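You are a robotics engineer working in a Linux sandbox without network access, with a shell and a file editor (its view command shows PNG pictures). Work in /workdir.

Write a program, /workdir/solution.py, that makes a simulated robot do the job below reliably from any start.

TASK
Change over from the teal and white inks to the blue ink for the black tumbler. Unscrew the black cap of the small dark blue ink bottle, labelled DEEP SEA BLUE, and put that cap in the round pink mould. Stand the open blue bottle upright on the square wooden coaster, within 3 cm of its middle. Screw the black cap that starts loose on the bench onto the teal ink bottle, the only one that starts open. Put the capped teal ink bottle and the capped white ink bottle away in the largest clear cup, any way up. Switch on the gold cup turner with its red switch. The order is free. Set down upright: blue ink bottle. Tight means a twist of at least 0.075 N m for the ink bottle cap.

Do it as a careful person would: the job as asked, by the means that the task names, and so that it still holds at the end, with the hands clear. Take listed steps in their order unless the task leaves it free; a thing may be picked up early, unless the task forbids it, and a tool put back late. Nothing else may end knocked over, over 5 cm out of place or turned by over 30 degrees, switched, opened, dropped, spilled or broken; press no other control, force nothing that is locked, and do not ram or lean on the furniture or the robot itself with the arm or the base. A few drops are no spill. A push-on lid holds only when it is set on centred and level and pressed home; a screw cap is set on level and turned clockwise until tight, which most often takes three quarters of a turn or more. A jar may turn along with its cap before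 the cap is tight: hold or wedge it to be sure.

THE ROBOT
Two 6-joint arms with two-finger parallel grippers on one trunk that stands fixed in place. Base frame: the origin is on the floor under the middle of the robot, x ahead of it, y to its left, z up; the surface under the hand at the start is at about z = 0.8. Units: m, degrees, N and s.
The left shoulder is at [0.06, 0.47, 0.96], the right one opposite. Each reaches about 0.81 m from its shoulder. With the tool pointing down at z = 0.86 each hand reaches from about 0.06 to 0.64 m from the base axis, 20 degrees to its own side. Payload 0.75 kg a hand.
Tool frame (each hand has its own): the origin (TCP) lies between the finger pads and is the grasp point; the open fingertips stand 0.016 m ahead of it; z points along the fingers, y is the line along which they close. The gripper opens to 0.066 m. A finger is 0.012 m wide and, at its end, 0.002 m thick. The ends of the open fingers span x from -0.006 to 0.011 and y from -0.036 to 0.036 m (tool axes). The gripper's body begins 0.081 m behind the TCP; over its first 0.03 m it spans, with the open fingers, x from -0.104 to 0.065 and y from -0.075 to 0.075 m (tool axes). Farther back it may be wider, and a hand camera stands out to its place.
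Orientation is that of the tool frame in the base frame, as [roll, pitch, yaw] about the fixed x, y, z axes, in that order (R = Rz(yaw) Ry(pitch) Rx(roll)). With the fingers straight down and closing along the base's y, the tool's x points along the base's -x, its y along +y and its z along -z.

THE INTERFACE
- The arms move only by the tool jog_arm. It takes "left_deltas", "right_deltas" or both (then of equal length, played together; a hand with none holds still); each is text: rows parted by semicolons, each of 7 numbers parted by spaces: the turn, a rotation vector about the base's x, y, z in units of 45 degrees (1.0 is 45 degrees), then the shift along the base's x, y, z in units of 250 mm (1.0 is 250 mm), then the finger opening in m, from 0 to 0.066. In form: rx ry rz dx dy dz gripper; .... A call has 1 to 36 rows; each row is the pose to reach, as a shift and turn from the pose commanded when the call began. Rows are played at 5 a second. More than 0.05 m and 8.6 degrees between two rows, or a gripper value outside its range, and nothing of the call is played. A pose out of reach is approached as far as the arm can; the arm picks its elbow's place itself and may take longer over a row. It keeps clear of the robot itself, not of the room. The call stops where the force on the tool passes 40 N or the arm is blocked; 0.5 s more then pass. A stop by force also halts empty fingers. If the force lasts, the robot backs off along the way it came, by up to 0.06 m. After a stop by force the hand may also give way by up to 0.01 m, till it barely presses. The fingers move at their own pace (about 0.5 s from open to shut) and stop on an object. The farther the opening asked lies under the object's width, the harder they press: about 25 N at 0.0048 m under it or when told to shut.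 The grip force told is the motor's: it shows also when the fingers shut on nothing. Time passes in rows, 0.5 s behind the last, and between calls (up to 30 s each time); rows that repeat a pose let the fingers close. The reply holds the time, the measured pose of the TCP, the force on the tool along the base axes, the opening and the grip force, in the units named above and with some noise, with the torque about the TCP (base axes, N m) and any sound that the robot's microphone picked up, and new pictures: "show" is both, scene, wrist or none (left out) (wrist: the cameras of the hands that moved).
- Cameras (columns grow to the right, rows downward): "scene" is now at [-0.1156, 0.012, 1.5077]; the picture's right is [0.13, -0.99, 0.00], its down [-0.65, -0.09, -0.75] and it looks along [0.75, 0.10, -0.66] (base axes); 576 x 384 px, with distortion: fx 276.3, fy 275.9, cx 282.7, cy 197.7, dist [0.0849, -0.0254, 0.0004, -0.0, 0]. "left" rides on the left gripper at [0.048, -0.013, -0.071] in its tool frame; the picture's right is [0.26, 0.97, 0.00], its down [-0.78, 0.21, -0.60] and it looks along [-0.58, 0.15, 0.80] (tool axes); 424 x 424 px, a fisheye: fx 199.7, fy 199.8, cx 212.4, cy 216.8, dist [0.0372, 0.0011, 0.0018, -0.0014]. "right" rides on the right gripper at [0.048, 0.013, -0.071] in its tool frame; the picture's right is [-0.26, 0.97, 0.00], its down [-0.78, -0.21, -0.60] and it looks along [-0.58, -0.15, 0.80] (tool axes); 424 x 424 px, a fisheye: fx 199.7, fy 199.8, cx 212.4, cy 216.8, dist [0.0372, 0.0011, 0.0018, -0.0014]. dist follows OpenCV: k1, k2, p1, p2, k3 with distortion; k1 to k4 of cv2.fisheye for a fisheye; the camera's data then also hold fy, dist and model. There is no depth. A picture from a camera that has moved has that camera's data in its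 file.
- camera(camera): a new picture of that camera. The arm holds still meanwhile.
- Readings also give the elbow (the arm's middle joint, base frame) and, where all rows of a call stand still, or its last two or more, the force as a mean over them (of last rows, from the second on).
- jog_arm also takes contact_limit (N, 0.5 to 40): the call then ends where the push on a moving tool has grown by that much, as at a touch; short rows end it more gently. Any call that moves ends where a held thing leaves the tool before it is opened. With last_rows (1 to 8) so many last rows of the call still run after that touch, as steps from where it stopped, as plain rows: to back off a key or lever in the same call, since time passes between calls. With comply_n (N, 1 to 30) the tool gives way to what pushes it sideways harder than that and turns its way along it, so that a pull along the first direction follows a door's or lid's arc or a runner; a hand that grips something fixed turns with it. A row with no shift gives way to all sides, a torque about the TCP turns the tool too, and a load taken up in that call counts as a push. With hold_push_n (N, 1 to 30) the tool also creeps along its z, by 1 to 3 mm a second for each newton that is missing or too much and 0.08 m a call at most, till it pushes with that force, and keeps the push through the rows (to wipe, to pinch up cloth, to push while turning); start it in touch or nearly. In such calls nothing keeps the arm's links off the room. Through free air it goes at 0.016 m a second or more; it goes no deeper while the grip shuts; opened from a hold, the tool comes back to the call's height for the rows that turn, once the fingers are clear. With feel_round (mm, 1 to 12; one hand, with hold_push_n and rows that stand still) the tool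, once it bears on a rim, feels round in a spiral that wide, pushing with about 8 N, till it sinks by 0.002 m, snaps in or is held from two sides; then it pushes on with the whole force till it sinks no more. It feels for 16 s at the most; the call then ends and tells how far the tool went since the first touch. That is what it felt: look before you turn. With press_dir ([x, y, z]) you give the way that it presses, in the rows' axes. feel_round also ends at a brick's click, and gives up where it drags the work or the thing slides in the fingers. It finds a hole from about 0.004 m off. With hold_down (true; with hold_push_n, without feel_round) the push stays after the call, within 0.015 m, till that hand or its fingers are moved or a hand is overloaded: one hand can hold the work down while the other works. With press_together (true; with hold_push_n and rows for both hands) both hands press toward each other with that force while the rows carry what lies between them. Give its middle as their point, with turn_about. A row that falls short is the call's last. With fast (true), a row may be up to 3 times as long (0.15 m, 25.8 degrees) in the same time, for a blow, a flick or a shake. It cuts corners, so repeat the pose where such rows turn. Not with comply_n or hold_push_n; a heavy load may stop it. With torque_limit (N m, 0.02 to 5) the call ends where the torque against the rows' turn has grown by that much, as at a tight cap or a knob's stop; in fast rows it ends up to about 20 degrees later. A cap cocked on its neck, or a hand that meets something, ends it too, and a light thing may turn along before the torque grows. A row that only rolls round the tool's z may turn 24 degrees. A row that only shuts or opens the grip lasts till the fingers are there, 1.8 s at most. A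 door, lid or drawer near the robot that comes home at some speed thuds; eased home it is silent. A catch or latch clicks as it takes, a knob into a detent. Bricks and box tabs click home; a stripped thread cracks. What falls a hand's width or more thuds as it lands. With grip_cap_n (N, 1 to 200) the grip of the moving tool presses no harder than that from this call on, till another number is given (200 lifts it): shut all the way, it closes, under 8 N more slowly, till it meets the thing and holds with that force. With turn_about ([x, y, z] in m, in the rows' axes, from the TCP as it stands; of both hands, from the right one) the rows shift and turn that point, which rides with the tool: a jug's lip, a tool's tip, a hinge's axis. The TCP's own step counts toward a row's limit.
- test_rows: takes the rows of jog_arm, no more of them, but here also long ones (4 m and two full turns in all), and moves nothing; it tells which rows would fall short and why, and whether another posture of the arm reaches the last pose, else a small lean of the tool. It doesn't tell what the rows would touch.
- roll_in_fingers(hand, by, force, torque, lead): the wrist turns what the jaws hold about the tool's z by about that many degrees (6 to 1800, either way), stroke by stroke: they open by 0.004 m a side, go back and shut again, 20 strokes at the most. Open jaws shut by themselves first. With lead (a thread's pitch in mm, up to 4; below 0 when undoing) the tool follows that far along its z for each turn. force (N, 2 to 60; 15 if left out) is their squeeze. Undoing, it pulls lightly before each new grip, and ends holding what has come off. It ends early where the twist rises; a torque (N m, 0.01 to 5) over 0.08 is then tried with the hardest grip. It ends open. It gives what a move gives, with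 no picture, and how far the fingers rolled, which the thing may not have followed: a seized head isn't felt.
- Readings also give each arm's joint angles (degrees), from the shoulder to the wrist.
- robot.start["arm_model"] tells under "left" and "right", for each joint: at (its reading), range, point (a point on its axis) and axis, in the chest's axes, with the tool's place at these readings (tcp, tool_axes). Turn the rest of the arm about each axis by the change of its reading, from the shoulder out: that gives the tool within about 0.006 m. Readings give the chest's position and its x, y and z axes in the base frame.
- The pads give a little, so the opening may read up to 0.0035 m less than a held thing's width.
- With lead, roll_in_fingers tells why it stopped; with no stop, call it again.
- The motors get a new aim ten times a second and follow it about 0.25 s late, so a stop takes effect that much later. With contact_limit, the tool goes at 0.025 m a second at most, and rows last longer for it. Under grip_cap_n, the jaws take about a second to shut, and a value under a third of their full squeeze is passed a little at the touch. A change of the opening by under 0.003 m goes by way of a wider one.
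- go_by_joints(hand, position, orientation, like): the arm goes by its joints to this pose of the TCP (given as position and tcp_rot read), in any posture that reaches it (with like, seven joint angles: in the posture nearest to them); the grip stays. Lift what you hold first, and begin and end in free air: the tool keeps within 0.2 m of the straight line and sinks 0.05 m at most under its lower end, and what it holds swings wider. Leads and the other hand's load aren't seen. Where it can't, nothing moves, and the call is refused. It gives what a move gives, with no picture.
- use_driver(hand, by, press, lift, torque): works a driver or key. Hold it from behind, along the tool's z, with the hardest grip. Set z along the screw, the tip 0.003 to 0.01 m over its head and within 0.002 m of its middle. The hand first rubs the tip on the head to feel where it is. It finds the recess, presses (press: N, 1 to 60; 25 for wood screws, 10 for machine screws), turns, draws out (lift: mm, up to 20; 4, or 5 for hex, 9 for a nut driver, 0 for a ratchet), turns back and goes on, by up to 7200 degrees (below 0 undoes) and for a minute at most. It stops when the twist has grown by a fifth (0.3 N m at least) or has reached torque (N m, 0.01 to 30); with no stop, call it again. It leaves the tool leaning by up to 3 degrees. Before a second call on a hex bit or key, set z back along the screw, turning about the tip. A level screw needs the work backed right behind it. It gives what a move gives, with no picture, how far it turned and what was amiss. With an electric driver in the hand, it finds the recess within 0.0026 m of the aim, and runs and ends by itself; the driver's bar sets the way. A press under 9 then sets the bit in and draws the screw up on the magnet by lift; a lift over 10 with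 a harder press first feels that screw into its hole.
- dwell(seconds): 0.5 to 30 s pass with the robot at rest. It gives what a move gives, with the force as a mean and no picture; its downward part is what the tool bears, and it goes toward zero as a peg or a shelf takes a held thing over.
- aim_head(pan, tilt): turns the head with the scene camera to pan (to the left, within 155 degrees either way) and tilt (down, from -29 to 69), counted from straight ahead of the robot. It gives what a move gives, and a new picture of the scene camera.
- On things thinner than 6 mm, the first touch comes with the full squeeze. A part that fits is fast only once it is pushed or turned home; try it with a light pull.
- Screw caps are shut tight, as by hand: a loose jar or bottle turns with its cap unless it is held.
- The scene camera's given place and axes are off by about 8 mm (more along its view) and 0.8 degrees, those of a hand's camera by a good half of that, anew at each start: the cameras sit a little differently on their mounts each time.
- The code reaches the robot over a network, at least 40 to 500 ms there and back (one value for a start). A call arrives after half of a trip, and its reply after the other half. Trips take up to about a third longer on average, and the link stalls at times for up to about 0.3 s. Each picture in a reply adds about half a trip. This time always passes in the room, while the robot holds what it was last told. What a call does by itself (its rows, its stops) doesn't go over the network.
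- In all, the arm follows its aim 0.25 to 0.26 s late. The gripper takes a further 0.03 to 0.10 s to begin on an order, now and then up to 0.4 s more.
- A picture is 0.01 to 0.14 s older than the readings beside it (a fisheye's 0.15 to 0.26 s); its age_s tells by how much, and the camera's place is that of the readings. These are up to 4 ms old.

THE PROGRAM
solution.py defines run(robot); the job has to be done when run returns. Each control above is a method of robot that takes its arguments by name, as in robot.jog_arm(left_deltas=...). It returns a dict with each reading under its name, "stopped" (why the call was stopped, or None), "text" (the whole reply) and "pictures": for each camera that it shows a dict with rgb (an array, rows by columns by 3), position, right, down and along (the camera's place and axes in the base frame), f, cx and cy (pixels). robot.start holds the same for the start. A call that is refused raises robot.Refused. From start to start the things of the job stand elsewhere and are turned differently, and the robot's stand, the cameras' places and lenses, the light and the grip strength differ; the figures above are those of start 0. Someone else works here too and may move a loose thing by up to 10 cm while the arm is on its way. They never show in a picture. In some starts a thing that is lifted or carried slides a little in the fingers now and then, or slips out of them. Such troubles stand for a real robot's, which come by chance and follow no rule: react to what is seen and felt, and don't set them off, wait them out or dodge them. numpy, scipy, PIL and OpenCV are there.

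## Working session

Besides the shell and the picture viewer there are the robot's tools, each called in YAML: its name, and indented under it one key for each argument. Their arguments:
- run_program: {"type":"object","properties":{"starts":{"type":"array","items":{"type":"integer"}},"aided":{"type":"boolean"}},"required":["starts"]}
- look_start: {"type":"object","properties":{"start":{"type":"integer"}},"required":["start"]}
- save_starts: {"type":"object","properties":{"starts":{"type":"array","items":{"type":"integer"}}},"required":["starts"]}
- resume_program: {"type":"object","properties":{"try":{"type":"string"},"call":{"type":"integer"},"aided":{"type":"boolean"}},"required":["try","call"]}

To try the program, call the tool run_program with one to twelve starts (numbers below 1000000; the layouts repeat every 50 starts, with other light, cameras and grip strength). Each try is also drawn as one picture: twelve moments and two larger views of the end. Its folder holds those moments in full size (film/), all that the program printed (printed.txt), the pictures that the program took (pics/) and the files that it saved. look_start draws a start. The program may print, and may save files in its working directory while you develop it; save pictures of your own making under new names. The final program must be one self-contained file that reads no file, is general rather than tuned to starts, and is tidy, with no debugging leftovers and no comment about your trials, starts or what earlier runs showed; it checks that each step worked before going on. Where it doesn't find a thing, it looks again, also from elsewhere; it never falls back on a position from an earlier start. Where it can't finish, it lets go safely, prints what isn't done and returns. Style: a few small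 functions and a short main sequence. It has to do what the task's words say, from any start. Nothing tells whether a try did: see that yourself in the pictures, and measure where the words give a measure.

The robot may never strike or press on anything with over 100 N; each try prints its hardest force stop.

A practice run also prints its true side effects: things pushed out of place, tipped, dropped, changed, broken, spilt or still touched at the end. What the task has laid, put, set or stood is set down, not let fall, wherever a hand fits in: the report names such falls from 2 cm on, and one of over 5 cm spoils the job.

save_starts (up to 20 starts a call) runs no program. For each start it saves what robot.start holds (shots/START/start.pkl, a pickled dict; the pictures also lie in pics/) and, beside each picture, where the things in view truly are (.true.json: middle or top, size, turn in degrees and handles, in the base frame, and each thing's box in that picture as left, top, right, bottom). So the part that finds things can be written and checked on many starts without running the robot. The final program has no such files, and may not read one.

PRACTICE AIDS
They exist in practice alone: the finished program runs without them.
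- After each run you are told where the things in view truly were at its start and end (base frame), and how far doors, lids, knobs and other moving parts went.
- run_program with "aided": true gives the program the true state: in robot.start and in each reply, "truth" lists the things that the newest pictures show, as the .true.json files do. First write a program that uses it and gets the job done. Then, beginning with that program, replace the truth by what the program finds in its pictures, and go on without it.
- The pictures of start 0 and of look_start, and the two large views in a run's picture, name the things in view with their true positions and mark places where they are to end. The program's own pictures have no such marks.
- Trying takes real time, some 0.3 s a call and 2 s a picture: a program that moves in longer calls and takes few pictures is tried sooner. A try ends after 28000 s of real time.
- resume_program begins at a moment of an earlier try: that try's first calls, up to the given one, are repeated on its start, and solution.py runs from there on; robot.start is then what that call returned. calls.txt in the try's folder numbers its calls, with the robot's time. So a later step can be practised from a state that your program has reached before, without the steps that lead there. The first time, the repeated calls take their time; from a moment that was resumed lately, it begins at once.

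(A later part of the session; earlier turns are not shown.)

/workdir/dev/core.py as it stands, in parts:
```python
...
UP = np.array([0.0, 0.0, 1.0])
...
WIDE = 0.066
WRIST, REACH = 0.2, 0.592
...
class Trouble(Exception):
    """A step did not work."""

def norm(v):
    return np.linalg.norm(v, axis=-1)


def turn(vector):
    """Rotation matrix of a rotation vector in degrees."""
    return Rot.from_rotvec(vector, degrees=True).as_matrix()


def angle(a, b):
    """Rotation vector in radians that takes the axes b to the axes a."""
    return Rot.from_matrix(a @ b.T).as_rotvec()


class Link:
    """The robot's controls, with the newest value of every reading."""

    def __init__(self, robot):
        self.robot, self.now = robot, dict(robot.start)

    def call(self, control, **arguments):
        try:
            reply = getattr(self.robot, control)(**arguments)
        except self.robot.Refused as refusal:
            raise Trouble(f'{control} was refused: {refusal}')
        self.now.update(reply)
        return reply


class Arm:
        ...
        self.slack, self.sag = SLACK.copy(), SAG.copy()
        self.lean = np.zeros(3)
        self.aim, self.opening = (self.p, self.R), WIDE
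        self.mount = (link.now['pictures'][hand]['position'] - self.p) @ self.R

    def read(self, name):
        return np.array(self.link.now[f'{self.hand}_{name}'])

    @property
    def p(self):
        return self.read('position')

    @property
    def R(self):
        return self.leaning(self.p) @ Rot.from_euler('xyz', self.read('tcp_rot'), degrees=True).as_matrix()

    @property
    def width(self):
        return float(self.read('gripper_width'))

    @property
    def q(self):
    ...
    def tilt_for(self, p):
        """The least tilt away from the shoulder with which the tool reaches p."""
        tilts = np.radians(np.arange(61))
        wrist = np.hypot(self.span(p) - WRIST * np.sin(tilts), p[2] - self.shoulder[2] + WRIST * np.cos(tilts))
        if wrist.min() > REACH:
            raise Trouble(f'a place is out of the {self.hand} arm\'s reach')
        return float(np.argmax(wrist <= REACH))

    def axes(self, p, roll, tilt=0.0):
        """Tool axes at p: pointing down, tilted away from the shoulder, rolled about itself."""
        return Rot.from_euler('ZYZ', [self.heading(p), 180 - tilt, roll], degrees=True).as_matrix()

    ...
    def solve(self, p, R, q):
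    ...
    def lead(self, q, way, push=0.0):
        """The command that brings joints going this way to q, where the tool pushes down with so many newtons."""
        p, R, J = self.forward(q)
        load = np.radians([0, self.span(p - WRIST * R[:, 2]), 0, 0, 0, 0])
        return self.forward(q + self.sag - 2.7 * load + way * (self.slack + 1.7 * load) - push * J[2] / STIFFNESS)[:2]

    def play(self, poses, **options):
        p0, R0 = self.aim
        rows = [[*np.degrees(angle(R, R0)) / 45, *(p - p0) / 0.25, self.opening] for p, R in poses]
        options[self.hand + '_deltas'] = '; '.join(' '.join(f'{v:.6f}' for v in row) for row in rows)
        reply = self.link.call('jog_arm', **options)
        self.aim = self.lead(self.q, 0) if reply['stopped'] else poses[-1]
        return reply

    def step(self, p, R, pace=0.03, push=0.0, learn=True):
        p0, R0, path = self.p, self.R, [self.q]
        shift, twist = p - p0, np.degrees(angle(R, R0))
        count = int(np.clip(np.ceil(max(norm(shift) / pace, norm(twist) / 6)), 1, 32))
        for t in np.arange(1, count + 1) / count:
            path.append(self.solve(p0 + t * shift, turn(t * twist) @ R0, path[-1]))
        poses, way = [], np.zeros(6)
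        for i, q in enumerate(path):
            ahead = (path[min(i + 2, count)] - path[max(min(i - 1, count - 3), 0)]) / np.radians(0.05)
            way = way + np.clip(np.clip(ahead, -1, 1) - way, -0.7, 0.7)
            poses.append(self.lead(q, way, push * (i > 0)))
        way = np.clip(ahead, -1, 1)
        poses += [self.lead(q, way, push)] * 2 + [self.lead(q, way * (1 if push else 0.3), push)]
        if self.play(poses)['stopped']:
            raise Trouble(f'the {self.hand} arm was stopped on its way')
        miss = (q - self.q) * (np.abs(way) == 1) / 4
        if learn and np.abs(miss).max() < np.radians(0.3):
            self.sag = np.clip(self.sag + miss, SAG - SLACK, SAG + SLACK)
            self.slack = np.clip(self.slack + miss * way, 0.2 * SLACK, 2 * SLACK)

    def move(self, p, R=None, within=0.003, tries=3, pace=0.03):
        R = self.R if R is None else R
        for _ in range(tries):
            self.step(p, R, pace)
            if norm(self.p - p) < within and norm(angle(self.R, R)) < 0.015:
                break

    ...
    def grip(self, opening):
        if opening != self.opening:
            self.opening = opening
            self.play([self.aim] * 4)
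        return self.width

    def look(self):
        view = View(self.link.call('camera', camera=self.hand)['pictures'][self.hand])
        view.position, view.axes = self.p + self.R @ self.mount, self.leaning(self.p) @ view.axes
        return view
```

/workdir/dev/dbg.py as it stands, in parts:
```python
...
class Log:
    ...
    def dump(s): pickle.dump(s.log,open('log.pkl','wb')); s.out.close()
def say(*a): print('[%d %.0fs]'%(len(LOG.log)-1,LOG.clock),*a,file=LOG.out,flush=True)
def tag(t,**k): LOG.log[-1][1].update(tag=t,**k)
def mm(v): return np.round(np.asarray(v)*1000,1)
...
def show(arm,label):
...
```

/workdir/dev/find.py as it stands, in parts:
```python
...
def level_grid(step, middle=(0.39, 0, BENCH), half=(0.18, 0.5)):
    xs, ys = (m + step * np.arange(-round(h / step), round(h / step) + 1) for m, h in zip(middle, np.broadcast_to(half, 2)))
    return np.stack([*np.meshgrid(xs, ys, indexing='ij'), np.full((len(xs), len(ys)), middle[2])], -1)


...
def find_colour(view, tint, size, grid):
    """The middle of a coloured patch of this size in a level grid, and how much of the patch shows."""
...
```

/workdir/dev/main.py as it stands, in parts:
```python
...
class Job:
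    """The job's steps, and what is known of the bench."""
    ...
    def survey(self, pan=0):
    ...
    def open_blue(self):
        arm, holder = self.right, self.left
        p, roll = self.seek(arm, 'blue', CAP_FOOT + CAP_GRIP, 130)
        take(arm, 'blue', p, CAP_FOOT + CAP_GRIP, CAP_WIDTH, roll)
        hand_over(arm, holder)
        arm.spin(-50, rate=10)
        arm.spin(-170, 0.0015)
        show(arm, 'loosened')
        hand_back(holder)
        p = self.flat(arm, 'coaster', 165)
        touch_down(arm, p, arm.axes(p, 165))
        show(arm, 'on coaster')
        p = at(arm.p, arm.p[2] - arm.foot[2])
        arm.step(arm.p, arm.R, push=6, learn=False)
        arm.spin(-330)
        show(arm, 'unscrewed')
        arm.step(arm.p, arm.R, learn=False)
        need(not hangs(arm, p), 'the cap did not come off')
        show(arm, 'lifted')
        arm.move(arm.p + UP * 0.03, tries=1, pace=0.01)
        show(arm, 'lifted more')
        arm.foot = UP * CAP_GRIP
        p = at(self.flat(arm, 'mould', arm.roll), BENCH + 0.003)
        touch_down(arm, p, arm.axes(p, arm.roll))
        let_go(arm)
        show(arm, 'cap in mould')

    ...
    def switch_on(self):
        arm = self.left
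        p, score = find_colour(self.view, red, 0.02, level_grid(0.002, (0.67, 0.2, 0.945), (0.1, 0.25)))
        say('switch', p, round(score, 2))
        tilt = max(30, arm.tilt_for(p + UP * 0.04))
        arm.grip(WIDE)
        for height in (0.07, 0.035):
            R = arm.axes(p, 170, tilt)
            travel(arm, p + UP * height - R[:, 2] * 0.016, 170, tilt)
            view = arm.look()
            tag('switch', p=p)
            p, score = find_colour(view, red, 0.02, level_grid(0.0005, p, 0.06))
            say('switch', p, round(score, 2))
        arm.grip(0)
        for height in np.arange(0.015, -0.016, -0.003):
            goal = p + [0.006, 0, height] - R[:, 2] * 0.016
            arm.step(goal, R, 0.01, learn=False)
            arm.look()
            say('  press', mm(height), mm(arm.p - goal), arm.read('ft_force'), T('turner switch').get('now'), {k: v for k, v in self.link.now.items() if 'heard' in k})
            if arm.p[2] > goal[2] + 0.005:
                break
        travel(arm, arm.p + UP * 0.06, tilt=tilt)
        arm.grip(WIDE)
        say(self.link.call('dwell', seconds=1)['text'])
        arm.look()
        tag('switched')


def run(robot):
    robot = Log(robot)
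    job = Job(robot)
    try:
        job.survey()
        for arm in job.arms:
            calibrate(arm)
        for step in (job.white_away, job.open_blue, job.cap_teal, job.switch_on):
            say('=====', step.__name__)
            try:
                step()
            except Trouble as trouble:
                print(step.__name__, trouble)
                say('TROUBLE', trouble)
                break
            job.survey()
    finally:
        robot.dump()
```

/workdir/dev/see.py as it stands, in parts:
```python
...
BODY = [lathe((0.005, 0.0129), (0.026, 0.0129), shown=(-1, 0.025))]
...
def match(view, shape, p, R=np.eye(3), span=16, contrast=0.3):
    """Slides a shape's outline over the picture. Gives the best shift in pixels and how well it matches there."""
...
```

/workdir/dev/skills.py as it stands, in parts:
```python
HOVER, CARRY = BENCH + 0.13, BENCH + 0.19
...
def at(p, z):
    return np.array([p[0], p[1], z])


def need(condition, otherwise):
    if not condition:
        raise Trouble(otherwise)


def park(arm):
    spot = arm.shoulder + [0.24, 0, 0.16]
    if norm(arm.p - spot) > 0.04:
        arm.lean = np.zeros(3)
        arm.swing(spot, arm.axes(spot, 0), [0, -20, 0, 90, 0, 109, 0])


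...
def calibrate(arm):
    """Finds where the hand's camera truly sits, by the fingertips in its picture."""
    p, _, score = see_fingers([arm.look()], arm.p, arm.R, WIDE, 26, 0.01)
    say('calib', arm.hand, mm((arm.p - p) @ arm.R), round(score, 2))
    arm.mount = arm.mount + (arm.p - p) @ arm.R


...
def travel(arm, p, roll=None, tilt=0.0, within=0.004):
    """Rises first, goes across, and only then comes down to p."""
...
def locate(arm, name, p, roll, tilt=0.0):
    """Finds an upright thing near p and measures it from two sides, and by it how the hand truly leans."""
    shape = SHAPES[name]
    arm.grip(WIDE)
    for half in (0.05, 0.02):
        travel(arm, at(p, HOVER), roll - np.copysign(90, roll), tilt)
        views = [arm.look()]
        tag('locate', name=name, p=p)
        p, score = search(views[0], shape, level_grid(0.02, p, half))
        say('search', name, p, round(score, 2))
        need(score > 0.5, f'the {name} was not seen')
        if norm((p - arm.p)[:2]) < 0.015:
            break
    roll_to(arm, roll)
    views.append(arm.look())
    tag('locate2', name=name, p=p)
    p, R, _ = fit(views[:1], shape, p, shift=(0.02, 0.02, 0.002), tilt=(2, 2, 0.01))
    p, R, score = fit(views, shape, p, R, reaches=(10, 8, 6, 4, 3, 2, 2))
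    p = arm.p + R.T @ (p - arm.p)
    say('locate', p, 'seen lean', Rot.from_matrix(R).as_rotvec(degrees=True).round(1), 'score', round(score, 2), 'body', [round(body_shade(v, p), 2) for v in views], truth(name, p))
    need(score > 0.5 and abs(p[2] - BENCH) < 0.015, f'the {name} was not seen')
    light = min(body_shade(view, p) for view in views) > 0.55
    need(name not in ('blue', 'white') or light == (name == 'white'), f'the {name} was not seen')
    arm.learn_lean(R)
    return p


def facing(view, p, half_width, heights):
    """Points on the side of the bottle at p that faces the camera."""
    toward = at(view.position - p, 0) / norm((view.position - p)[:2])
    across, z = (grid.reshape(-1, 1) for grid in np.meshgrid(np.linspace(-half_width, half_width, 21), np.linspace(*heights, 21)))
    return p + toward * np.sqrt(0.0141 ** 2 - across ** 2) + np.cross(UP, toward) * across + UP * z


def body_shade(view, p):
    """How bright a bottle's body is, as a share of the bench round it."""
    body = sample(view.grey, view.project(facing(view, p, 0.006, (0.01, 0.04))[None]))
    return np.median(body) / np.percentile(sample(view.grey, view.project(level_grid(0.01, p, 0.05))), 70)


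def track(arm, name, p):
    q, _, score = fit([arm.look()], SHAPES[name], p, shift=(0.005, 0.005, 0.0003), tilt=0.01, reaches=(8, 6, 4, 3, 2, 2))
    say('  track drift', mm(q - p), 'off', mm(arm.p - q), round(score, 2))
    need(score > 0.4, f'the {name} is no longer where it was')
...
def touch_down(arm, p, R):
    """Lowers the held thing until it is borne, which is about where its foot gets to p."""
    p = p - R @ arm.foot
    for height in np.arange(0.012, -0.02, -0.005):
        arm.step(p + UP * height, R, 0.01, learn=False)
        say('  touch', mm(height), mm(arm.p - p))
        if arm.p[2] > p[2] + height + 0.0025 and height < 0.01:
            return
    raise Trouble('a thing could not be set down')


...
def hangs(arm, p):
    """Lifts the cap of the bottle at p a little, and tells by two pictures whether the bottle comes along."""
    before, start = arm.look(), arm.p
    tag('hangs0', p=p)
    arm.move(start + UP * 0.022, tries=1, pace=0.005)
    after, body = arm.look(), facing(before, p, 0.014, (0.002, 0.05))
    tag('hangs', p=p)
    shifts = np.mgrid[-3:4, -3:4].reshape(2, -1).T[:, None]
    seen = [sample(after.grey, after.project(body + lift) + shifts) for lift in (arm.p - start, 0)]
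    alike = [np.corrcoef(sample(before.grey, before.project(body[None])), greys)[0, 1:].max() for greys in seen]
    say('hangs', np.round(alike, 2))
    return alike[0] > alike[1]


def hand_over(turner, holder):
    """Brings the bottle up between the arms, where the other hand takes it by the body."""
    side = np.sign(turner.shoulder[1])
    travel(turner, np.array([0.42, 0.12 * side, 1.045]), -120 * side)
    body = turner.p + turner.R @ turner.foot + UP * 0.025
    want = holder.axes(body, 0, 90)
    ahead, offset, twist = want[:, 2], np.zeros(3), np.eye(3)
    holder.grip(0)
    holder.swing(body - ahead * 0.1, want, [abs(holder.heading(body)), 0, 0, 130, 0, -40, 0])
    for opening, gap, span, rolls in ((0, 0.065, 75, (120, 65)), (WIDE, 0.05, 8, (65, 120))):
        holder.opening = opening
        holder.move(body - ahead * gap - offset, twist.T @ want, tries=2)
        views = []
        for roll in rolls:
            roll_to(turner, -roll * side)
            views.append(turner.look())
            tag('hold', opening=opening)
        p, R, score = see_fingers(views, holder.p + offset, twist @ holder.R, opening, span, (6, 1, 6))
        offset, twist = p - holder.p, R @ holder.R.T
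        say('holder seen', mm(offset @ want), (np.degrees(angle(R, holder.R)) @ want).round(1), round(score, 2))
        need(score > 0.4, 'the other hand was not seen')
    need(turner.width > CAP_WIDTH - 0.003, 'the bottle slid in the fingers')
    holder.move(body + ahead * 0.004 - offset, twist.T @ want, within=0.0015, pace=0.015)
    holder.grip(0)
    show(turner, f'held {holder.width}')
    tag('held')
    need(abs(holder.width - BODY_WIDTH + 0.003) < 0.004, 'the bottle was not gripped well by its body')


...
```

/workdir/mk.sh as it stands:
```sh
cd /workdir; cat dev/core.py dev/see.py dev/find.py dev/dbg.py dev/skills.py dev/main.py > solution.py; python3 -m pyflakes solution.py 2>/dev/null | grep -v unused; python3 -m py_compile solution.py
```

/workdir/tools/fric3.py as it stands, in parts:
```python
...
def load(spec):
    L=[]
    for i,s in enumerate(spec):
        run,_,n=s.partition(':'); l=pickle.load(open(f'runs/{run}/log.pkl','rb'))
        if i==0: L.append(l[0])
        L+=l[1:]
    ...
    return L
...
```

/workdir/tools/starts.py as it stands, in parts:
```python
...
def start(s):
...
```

```bash
cd /workdir && ls runs | tail -4 && grep -n "def red" -A2 dev/find.py
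cut -c1-210 runs/019_start5/debug.txt | head -75
```

```text
020_start5
021_start12
021_start3
021_start5
98:def red(r, g, b):
99-    return (g < 0.58) & (b < 0.58) & (g - b < 0.2) & (r > 0.9)
[4 5s] calib left [-4.3  3.4  3. ] 0.94
[5 5s] calib right [-0.8  0.2 -7.1] 0.96
[5 5s] ===== white_away
[10 15s] search white [0.2955 0.2005 0.8   ] 0.98
[12 18s] locate [0.2961 0.2036 0.8027] seen lean [-2.9  2.6 -0.1] score 0.87 body [np.float32(0.76), np.float32(0.65)] ('true', [3.9, -3.6])
[15 22s]   track drift [ 1.3 -1.3 -0.2] off [ -1.    0.9 110.1] 0.96
[17 24s]   track drift [ 0.4  0.2 -0.5] off [-0.9  0.6 85.2] 0.98
[19 26s]   track drift [ 0.3 -0.1 -0.2] off [-1.7  0.6 77.5] 0.99
[21 28s]   track drift [ 0.4  0.1 -0. ] off [ 0.3  0.6 74.7] 1.0
[22 30s] take white roll 70 width 0.0204 foot [-0.7  0.  74.7] force 33.1
[27 37s] above [0.3232 0.2731 0.8   ] 0.91
[29 39s]   cup [2.2 0.2 0. ] 1.0
[31 42s]   cup [1.1 0.5 0. ] 1.0
[33 44s]   cup [ 1.2 -0.5  0. ] 0.95
[34 46s]   touch 12.0 [-0.7  0.6 11.8]
[35 48s]   touch 7.0 [-0.1  2.7  6.4]
[36 50s]   touch 2.0 [1.  1.4 2.8]
[37 51s]   touch -3.0 [1.7 0.2 2.5]
[38 51s] in cup | tcp [0.32  0.26  0.879] roll 93 w 0.0203 Fz 11.3 Mz -0.02 | white [0.321, 0.259, 0.846] tilt 1 yaw -96 cap [0, -1, 30] tilt 1 rel 0 in cup [0.329, 0.272, 0.845]
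[44 60s] let go | tcp [0.321 0.261 0.931] roll 101 w 0.0334 Fz -1.1 Mz 0.02 | white [0.322, 0.258, 0.847] tilt 0 yaw -96 cap [0, 0, 30] tilt 0 rel 0 in cup [0.33, 0.271, 0.845]
[46 64s] ===== open_blue
[51 74s] search blue [ 0.2964 -0.1476  0.8   ] 0.9
[53 76s] locate [ 0.2968 -0.1489  0.8004] seen lean [1.2 1.5 0. ] score 0.86 body [np.float32(0.36), np.float32(0.35)] ('true', [3.2, -1.1])
[56 80s]   track drift [ 0.1 -0.3 -0.1] off [ -1.7   0.7 109.9] 0.89
[58 83s]   track drift [ 0.2 -1.  -0.1] off [-1.2  0.5 86.5] 0.8
[60 84s]   track drift [ 0.2 -0.2 -0. ] off [ 0.6 -1.  77.3] 0.77
[62 86s]   track drift [-0.   0.3  0.2] off [ 0.4 -1.4 73.4] 0.78
[63 88s] take blue roll 130 width 0.0208 foot [ 1.8  0.  73.4] force 33.0
[74 107s] holder seen [ -4.3 -31.6   0.8] [-3.5  0.1  5.8] 0.57
[79 112s] holder seen [ -2.7 -33.1  -5. ] [-3.4  0.   3.2] 0.68
[83 118s] held 0.0227 | tcp [ 0.422 -0.119  1.044] roll 120 w 0.0208 Fz -1.1 Mz 0.04 | blue  [0.423, -0.117, 1.013] tilt 0 yaw -91 cap [0, 0, 30] tilt 0 rel 0
[86 123s] loosened | tcp [ 0.419 -0.117  1.047] roll -100 w 0.0208 Fz -13.3 Mz -0.01 | blue  [0.422, -0.118, 1.014] tilt 1 yaw -90 cap [0, 0, 32] tilt 1 rel 219
[94 141s] above [ 0.3371 -0.2369  0.812 ] 0.93
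[95 144s]   touch 12.0 [ 0.3  0.4 12.7]
[96 146s]   touch 7.0 [-0.6 -1.1  6.5]
[97 147s]   touch 2.0 [-0.4 -0.   2.1]
[98 149s]   touch -3.0 [0.6 0.3 1.4]
[99 149s] on coaster | tcp [ 0.337 -0.238  0.887] roll 162 w 0.0207 Fz 6.9 Mz 0.03 | blue  [0.339, -0.238, 0.855] tilt 1 yaw 3 cap [0, 1, 31] tilt 1 rel 220 in coaster [0.338, -0.241, 0.806]
[102 155s] unscrewed | tcp [ 0.337 -0.238  0.888] roll -167 w 0.0207 Fz 7.9 Mz -0.05 | blue  [0.34, -0.238, 0.855] tilt 1 yaw 9 cap [1, 1, 32] tilt 2 rel 184 in coaster [0.338, -0.241, 0.806]
[106 160s] hangs [0.77 0.84]
[107 160s] lifted | tcp [ 0.339 -0.236  0.912] roll -167 w 0.0207 Fz -1.7 Mz -0.04 | blue  [0.34, -0.24, 0.855] tilt 0 yaw 9 cap [3, 4, 56] tilt 1 rel 184 in coaster [0.338, -0.241, 0.806]
[109 162s] lifted more | tcp [ 0.338 -0.236  0.943] roll -167 w 0.0207 Fz -1.1 Mz 0.0 | blue  [0.34, -0.24, 0.855] tilt 0 yaw 9 cap [3, 4, 87] tilt 1 rel 184 in coaster [0.338, -0.241, 0.806]
[114 170s] above [ 0.2813 -0.4211  0.81  ] 0.99
[115 174s]   touch 12.0 [ 0.8  0.  12.3]
[116 176s]   touch 7.0 [1.7 0.1 8.2]
[117 178s]   touch 2.0 [ 0.8 -0.1  3. ]
[118 179s]   touch -3.0 [ 1.7 -0.4 -0.3]
[125 190s] cap in mould | tcp [ 0.283 -0.418  0.93 ] roll -175 w 0.034 Fz 5.0 Mz -0.05 | cap [0.285, -0.422, 0.821] tilt 0 in mould [0.281, -0.427, 0.807]
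[127 195s] ===== cap_teal
[133 207s] search teal [ 0.4209 -0.1309  0.8   ] 0.96
[135 209s] locate [ 0.4233 -0.133   0.7974] seen lean [1.3 2.4 0. ] score 0.73 body [np.float32(0.73), np.float32(0.4)] ('true', [0.7, -1.0])
[138 214s]   track drift [ 0.9 -0.4  0.2] off [-1.4  0.9 79.1] 0.78
[140 216s]   track drift [-0.1 -0.6  0.2] off [-1.  -0.3 56.7] 0.63
[142 218s]   track drift [0.1 0.3 0.7] off [-1.2 -0.1 47.9] 0.65
[144 220s]   track drift [-0.4 -0.7  0.3] off [ 0.9  0.7 44.7] 0.56
[145 222s] take teal roll 0 width 0.0266 foot [ 1.3  0.  44.7] force 32.8
[145 222s] relay right 0.0 [ 0.4233 -0.133   0.7974] [0.34   0.01   0.7974] True
[149 230s]   touch 12.0 [ 0.2 -0.6  7.8]
[150 231s]   touch 7.0 [ 0.7 -0.3  6.6]
[151 233s]   touch 2.0 [ 0.1 -0.6  1.3]
[152 234s]   touch -3.0 [ 0.4 -0.1  1.3]
[158 244s] relayed | tcp [0.341 0.01  0.929] roll -3 w 0.0402 Fz 4.2 Mz 0.03 | teal  [0.342, 0.01, 0.843] tilt 0 yaw 164
[164 257s] search teal [0.3313 0.0056 0.7974] 0.89
[166 259s] locate [0.3417 0.0144 0.8005] seen lean [-1.5  4.2  0.1] score 0.76 body [np.float32(0.3), np.float32(0.64)] ('true', [0.3, -4.4])
[168 261s]   track drift [-0.5 -0.6  0. ] off [  0.4   0.2 134.1] 0.74
[171 265s]   track drift [ 0.5  0.1 -0. ] off [ -0.5  -1.1 106.4] 0.73
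[173 267s]   track drift [ 0.3 -0.2  0. ] off [ 0.4  0.9 93.4] 0.57
[179 278s] search cap [0.3193 0.0811 0.8   ] 1.0
[181 280s] locate [0.3179 0.0893 0.8033] seen lean [-3.4 -1.1  0. ] score 1.0 body [np.float32(0.84), np.float32(0.88)] ('true', [2.1, -9.3])
[184 285s]   track drift [ 1.7 -2.6 -0. ] off [-0.5  4.  56.3] 0.77
[186 287s]   track drift [ 0.9 -1.2 -0.1] off [-2.5  0.4 31.2] 0.73
[188 289s]   track drift [-0.2 -0.4 -0.2] off [-0.5  2.1 21.6] 0.7
[190 291s]   track drift [ 0.5 -0.  -0.1] off [ 0.   0.8 18.5] 0.69
[191 292s] take cap roll -10 width 0.02 foot [-0.6 -0.  18.5] force 33.0
[199 306s]   track drift [ 0.2  0.1 -0. ] off [  0.2   0.7 132.9] 0.73
```

```bash
cd /workdir && cat tools/starts.py tools/t_find.py; python3 - <<'EOF'
import pickle
L=pickle.load(open('/workdir/runs/019_start5/log.pkl','rb'))
import collections
print(collections.Counter(n for n,k,r in L))
print([ (i,r['heard']) for i,(n,k,r) in enumerate(L) if 'heard' in r])
print([ (i,r['stopped']) for i,(n,k,r) in enumerate(L) if r.get('stopped')])
print([k for k in L[5][2]])
EOF
```

```text
from lab import *
import json
def start(s):
    d=pickle.load(open(f'/workdir/shots/{s}/start.pkl','rb')); v=View(d['pictures']['scene'])
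    f=[x for x in glob.glob(f'/workdir/shots/{s}/**/*scene*.true.json',recursive=True)][0]; t=json.load(open(f))
    t=t if isinstance(t,list) else [x for x in t.values() if isinstance(x,list)][0]
    out={}
    for x in t:
        n=x['name']; c=np.array(x.get('centre',x.get('middle')))
        if n=='ink bottle cap':
            if c[2]>.83: continue
            n='cap'
        out[n]=c
    return v,out
ALL=sorted(int(os.path.basename(p)) for p in glob.glob('/workdir/shots/*'))
from starts import *
import time,data
from scipy.optimize import linear_sum_assignment as lsa
N={'blue':'blue ink bottle','white':'white ink bottle','teal':'teal ink bottle','cap':'cap'}
for s in ALL:
    v,t=start(s); t0=time.time(); F=small_things(v); dt=time.time()-t0
    kinds=[1,1,2,0]; G=np.array([f[0] for f in F]); r,c=lsa(-(G/np.maximum(G.max(1,keepdims=True),15)).T[kinds]); c=list(c)
    if F[c[0]][2]<F[c[1]][2]: c[:2]=c[1::-1]
    out=[]
    for (k,n),i,kind in zip(N.items(),c,kinds):
        d=norm((F[i][1][kind]-t[n])[:2]) if n in t else -1
        out.append(f"{'!!' if d>.04 else ''}{k} {d*1000:.0f} {G[i].round().astype(int).tolist() if d>.04 or G[i].argmax()!=kind else '.'}"+(f' {F[i][2]:.2f}' if kind==1 else ''))
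    ex=[(f[1][2][:2].round(2).tolist(),round(max(f[0]))) for i,f in enumerate(F) if i not in c]
    t0=time.time(); p,sc=find_cup(v,level_grid(.04)); n='large mixing cup'
    print(s,*out,ex,'cup %.0f %.2f'%(norm((p-t[n])[:2])*1000 if n in t else -1,sc))
Counter({'jog_arm': 197, 'camera': 81, 'go_by_joints': 11, 'aim_head': 5, 'start': 1, 'dwell': 1})
[]
[(231, 'stopped in row 7 (left hand): the torque grew by the amount asked; the commanded pose is now the measured one')]
['stopped', 'text', 'taken', 'truth', 'pictures']
```

```bash
cd /workdir && python3 - <<'EOF'
s=open('dev/core.py').read()
s=s.replace('''class Link:
''','''def between(start, end, pace, degrees):
    """Even steps from one pose to another, none of them longer than asked."""
    shift, twist = end[0] - start[0], np.degrees(angle(end[1], start[1]))
    count = int(np.ceil(max(norm(shift) / pace, norm(twist) / degrees, 1)))
    return [(start[0] + t * shift, turn(t * twist) @ start[1]) for t in np.arange(1, count + 1) / count]


class Link:
''',1)
a=s.index("        p0, R0, path = self.p"); b=s.index("        miss = (q - self.q)")
s=s[:a]+'''        path, poses, way = [self.q], [], np.zeros(6)
        for pose in between((self.p, self.R), (p, R), pace, 6):
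            path.append(self.solve(*pose, path[-1]))
        for i, q in enumerate(path):
            ahead = (path[min(i + 2, len(path) - 1)] - path[max(min(i - 1, len(path) - 4), 0)]) / np.radians(0.05)
            way = way + np.clip(np.clip(ahead, -1, 1) - way, -0.7, 0.7)
            poses.append(self.lead(q, way, push * (i > 0)))
        way = np.clip(ahead, -1, 1)
        poses += [self.lead(q, way, push)] * 2 + [self.lead(q, way * (1 if push else 0.3), push)]
        poses = [pose for a, b in zip([self.aim] + poses, poses) for pose in between(a, b, 0.048, 8.3)]
        for i in range(0, len(poses), 36):
            need(not self.play(poses[i:i + 36])['stopped'], f'the {self.hand} arm was stopped on its way')
'''+s[b:]
s=s.replace('''def norm(v):''','''def need(condition, otherwise):
    if not condition:
        raise Trouble(otherwise)


def norm(v):''',1)
s=s.replace('''        if wrist.min() > REACH:
            raise Trouble(f'a place is out of the {self.hand} arm\\'s reach')
''','''        need(wrist.min() <= REACH, f'a place is too far for the {self.hand} arm')
''')
s=s.replace('''    @property
    def q(self):''','''    @property
    def holds(self):
        return self.opening == 0 and self.width > 0.005

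    @property
    def q(self):''')
open('dev/core.py','w').write(s)

s=open('dev/skills.py').read()
s=s.replace('''def need(condition, otherwise):
    if not condition:
        raise Trouble(otherwise)


''','')
s=s.replace('''    for height in np.arange(0.012, -0.02, -0.005):
        arm.step(p + UP * height, R, 0.01, learn=False)
        say('  touch', mm(height), mm(arm.p - p))
        if arm.p[2] > p[2] + height + 0.0025 and height < 0.01:
            return
''','''    arm.step(p + UP * 0.012, R, 0.01, learn=False)
    need(arm.holds, 'a thing slipped out of the fingers')
    for height in (-0.006, -0.012, -0.018):
        arm.step(p + UP * height, R, 0.004, learn=False)
        say('  touch', mm(height), mm(arm.p - p))
        if arm.p[2] > p[2] + height + 0.003:
            return
''')
s=s.replace("arm.move(start + UP * 0.022, tries=1, pace=0.005)","arm.move(start + UP * 0.035, tries=1, pace=0.006)")
s=s.replace("    say('hangs', np.round(alike, 2))","    say('hangs', np.round(alike, 2), [round(match(after, BODY, p + lift, span=3)[1], 2) for lift in (arm.p - start, 0)])\n    show(arm, 'lifted')")
s=s.replace("    body = turner.p + turner.R @ turner.foot","    need(turner.holds, 'the bottle slipped out of the fingers')\n    body = turner.p + turner.R @ turner.foot")
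open('dev/skills.py','w').write(s)

s=open('dev/main.py').read()
a=s.index("        tilt = max(30"); b=s.index("def run(robot)")
s=s[:a]+'''        arm.grip(WIDE)
        for height in (0.07, 0.03, 0.015):
            need(score > 0.4, 'the switch was not seen')
            tilt = max(25, arm.tilt_for(p + UP * height))
            R = arm.axes(p, 170, tilt)
            travel(arm, p + UP * height - R[:, 2] * 0.016, 170, tilt)
            p, score = find_colour(arm.look(), red, 0.02, level_grid(0.0005, p, 0.06))
            tag('switch', p=p)
            say('switch', p, round(score, 2), tilt)
        arm.grip(0)
        for out in (0.011, 0.014, 0.008):
            tip = p + [out, 0, 0] - R[:, 2] * 0.016
            arm.move(tip + UP * 0.012, R, tries=2, pace=0.01)
            self.link.now['heard'] = ''
            arm.step(tip - UP * 0.003, R, 0.005, push=5, learn=False)
            say('  press', mm(arm.p - tip))
            arm.step(tip + UP * 0.015, R, 0.01, learn=False)
            if 'click' in self.link.now['heard']:
                return
        raise Trouble('the switch did not click')

    def clear_hands(self):
        for arm in self.arms:
            if arm.holds:
                show(arm, 'holds still')
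                raise RuntimeError
            travel(arm, at(arm.p, max(arm.p[2], CARRY)), within=0.03)

    def attempt(self, step):
        for pan in (0, 15, -15):
            try:
                say('=====', step.__name__)
                self.survey(pan)
                step()
                return True
            except Trouble as trouble:
                print(step.__name__, trouble)
                say('TROUBLE', trouble)
                for arm in self.arms:
                    arm.look()
                    tag('trouble')
                self.link.call('camera', camera='scene')
                tag('trouble')
                self.clear_hands()


def run(robot):
    robot = Log(robot)
    job = Job(robot)
    try:
        for arm in job.arms:
            park(arm)
            calibrate(arm)
        for step in (job.white_away, job.open_blue, job.cap_teal, job.switch_on):
            if not job.attempt(step):
                break
        job.clear_hands()
        job.survey()
    except RuntimeError:
        pass
    finally:
        robot.dump()
'''
s=s.replace("        show(arm, 'lifted')\n        arm.move(arm.p + UP * 0.03, tries=1, pace=0.01)\n        show(arm, 'lifted more')\n","        arm.move(arm.p + UP * 0.02, tries=1, pace=0.01)\n")
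open('dev/main.py','w').write(s)
EOF
sh mk.sh
```

```text
(no output)
```

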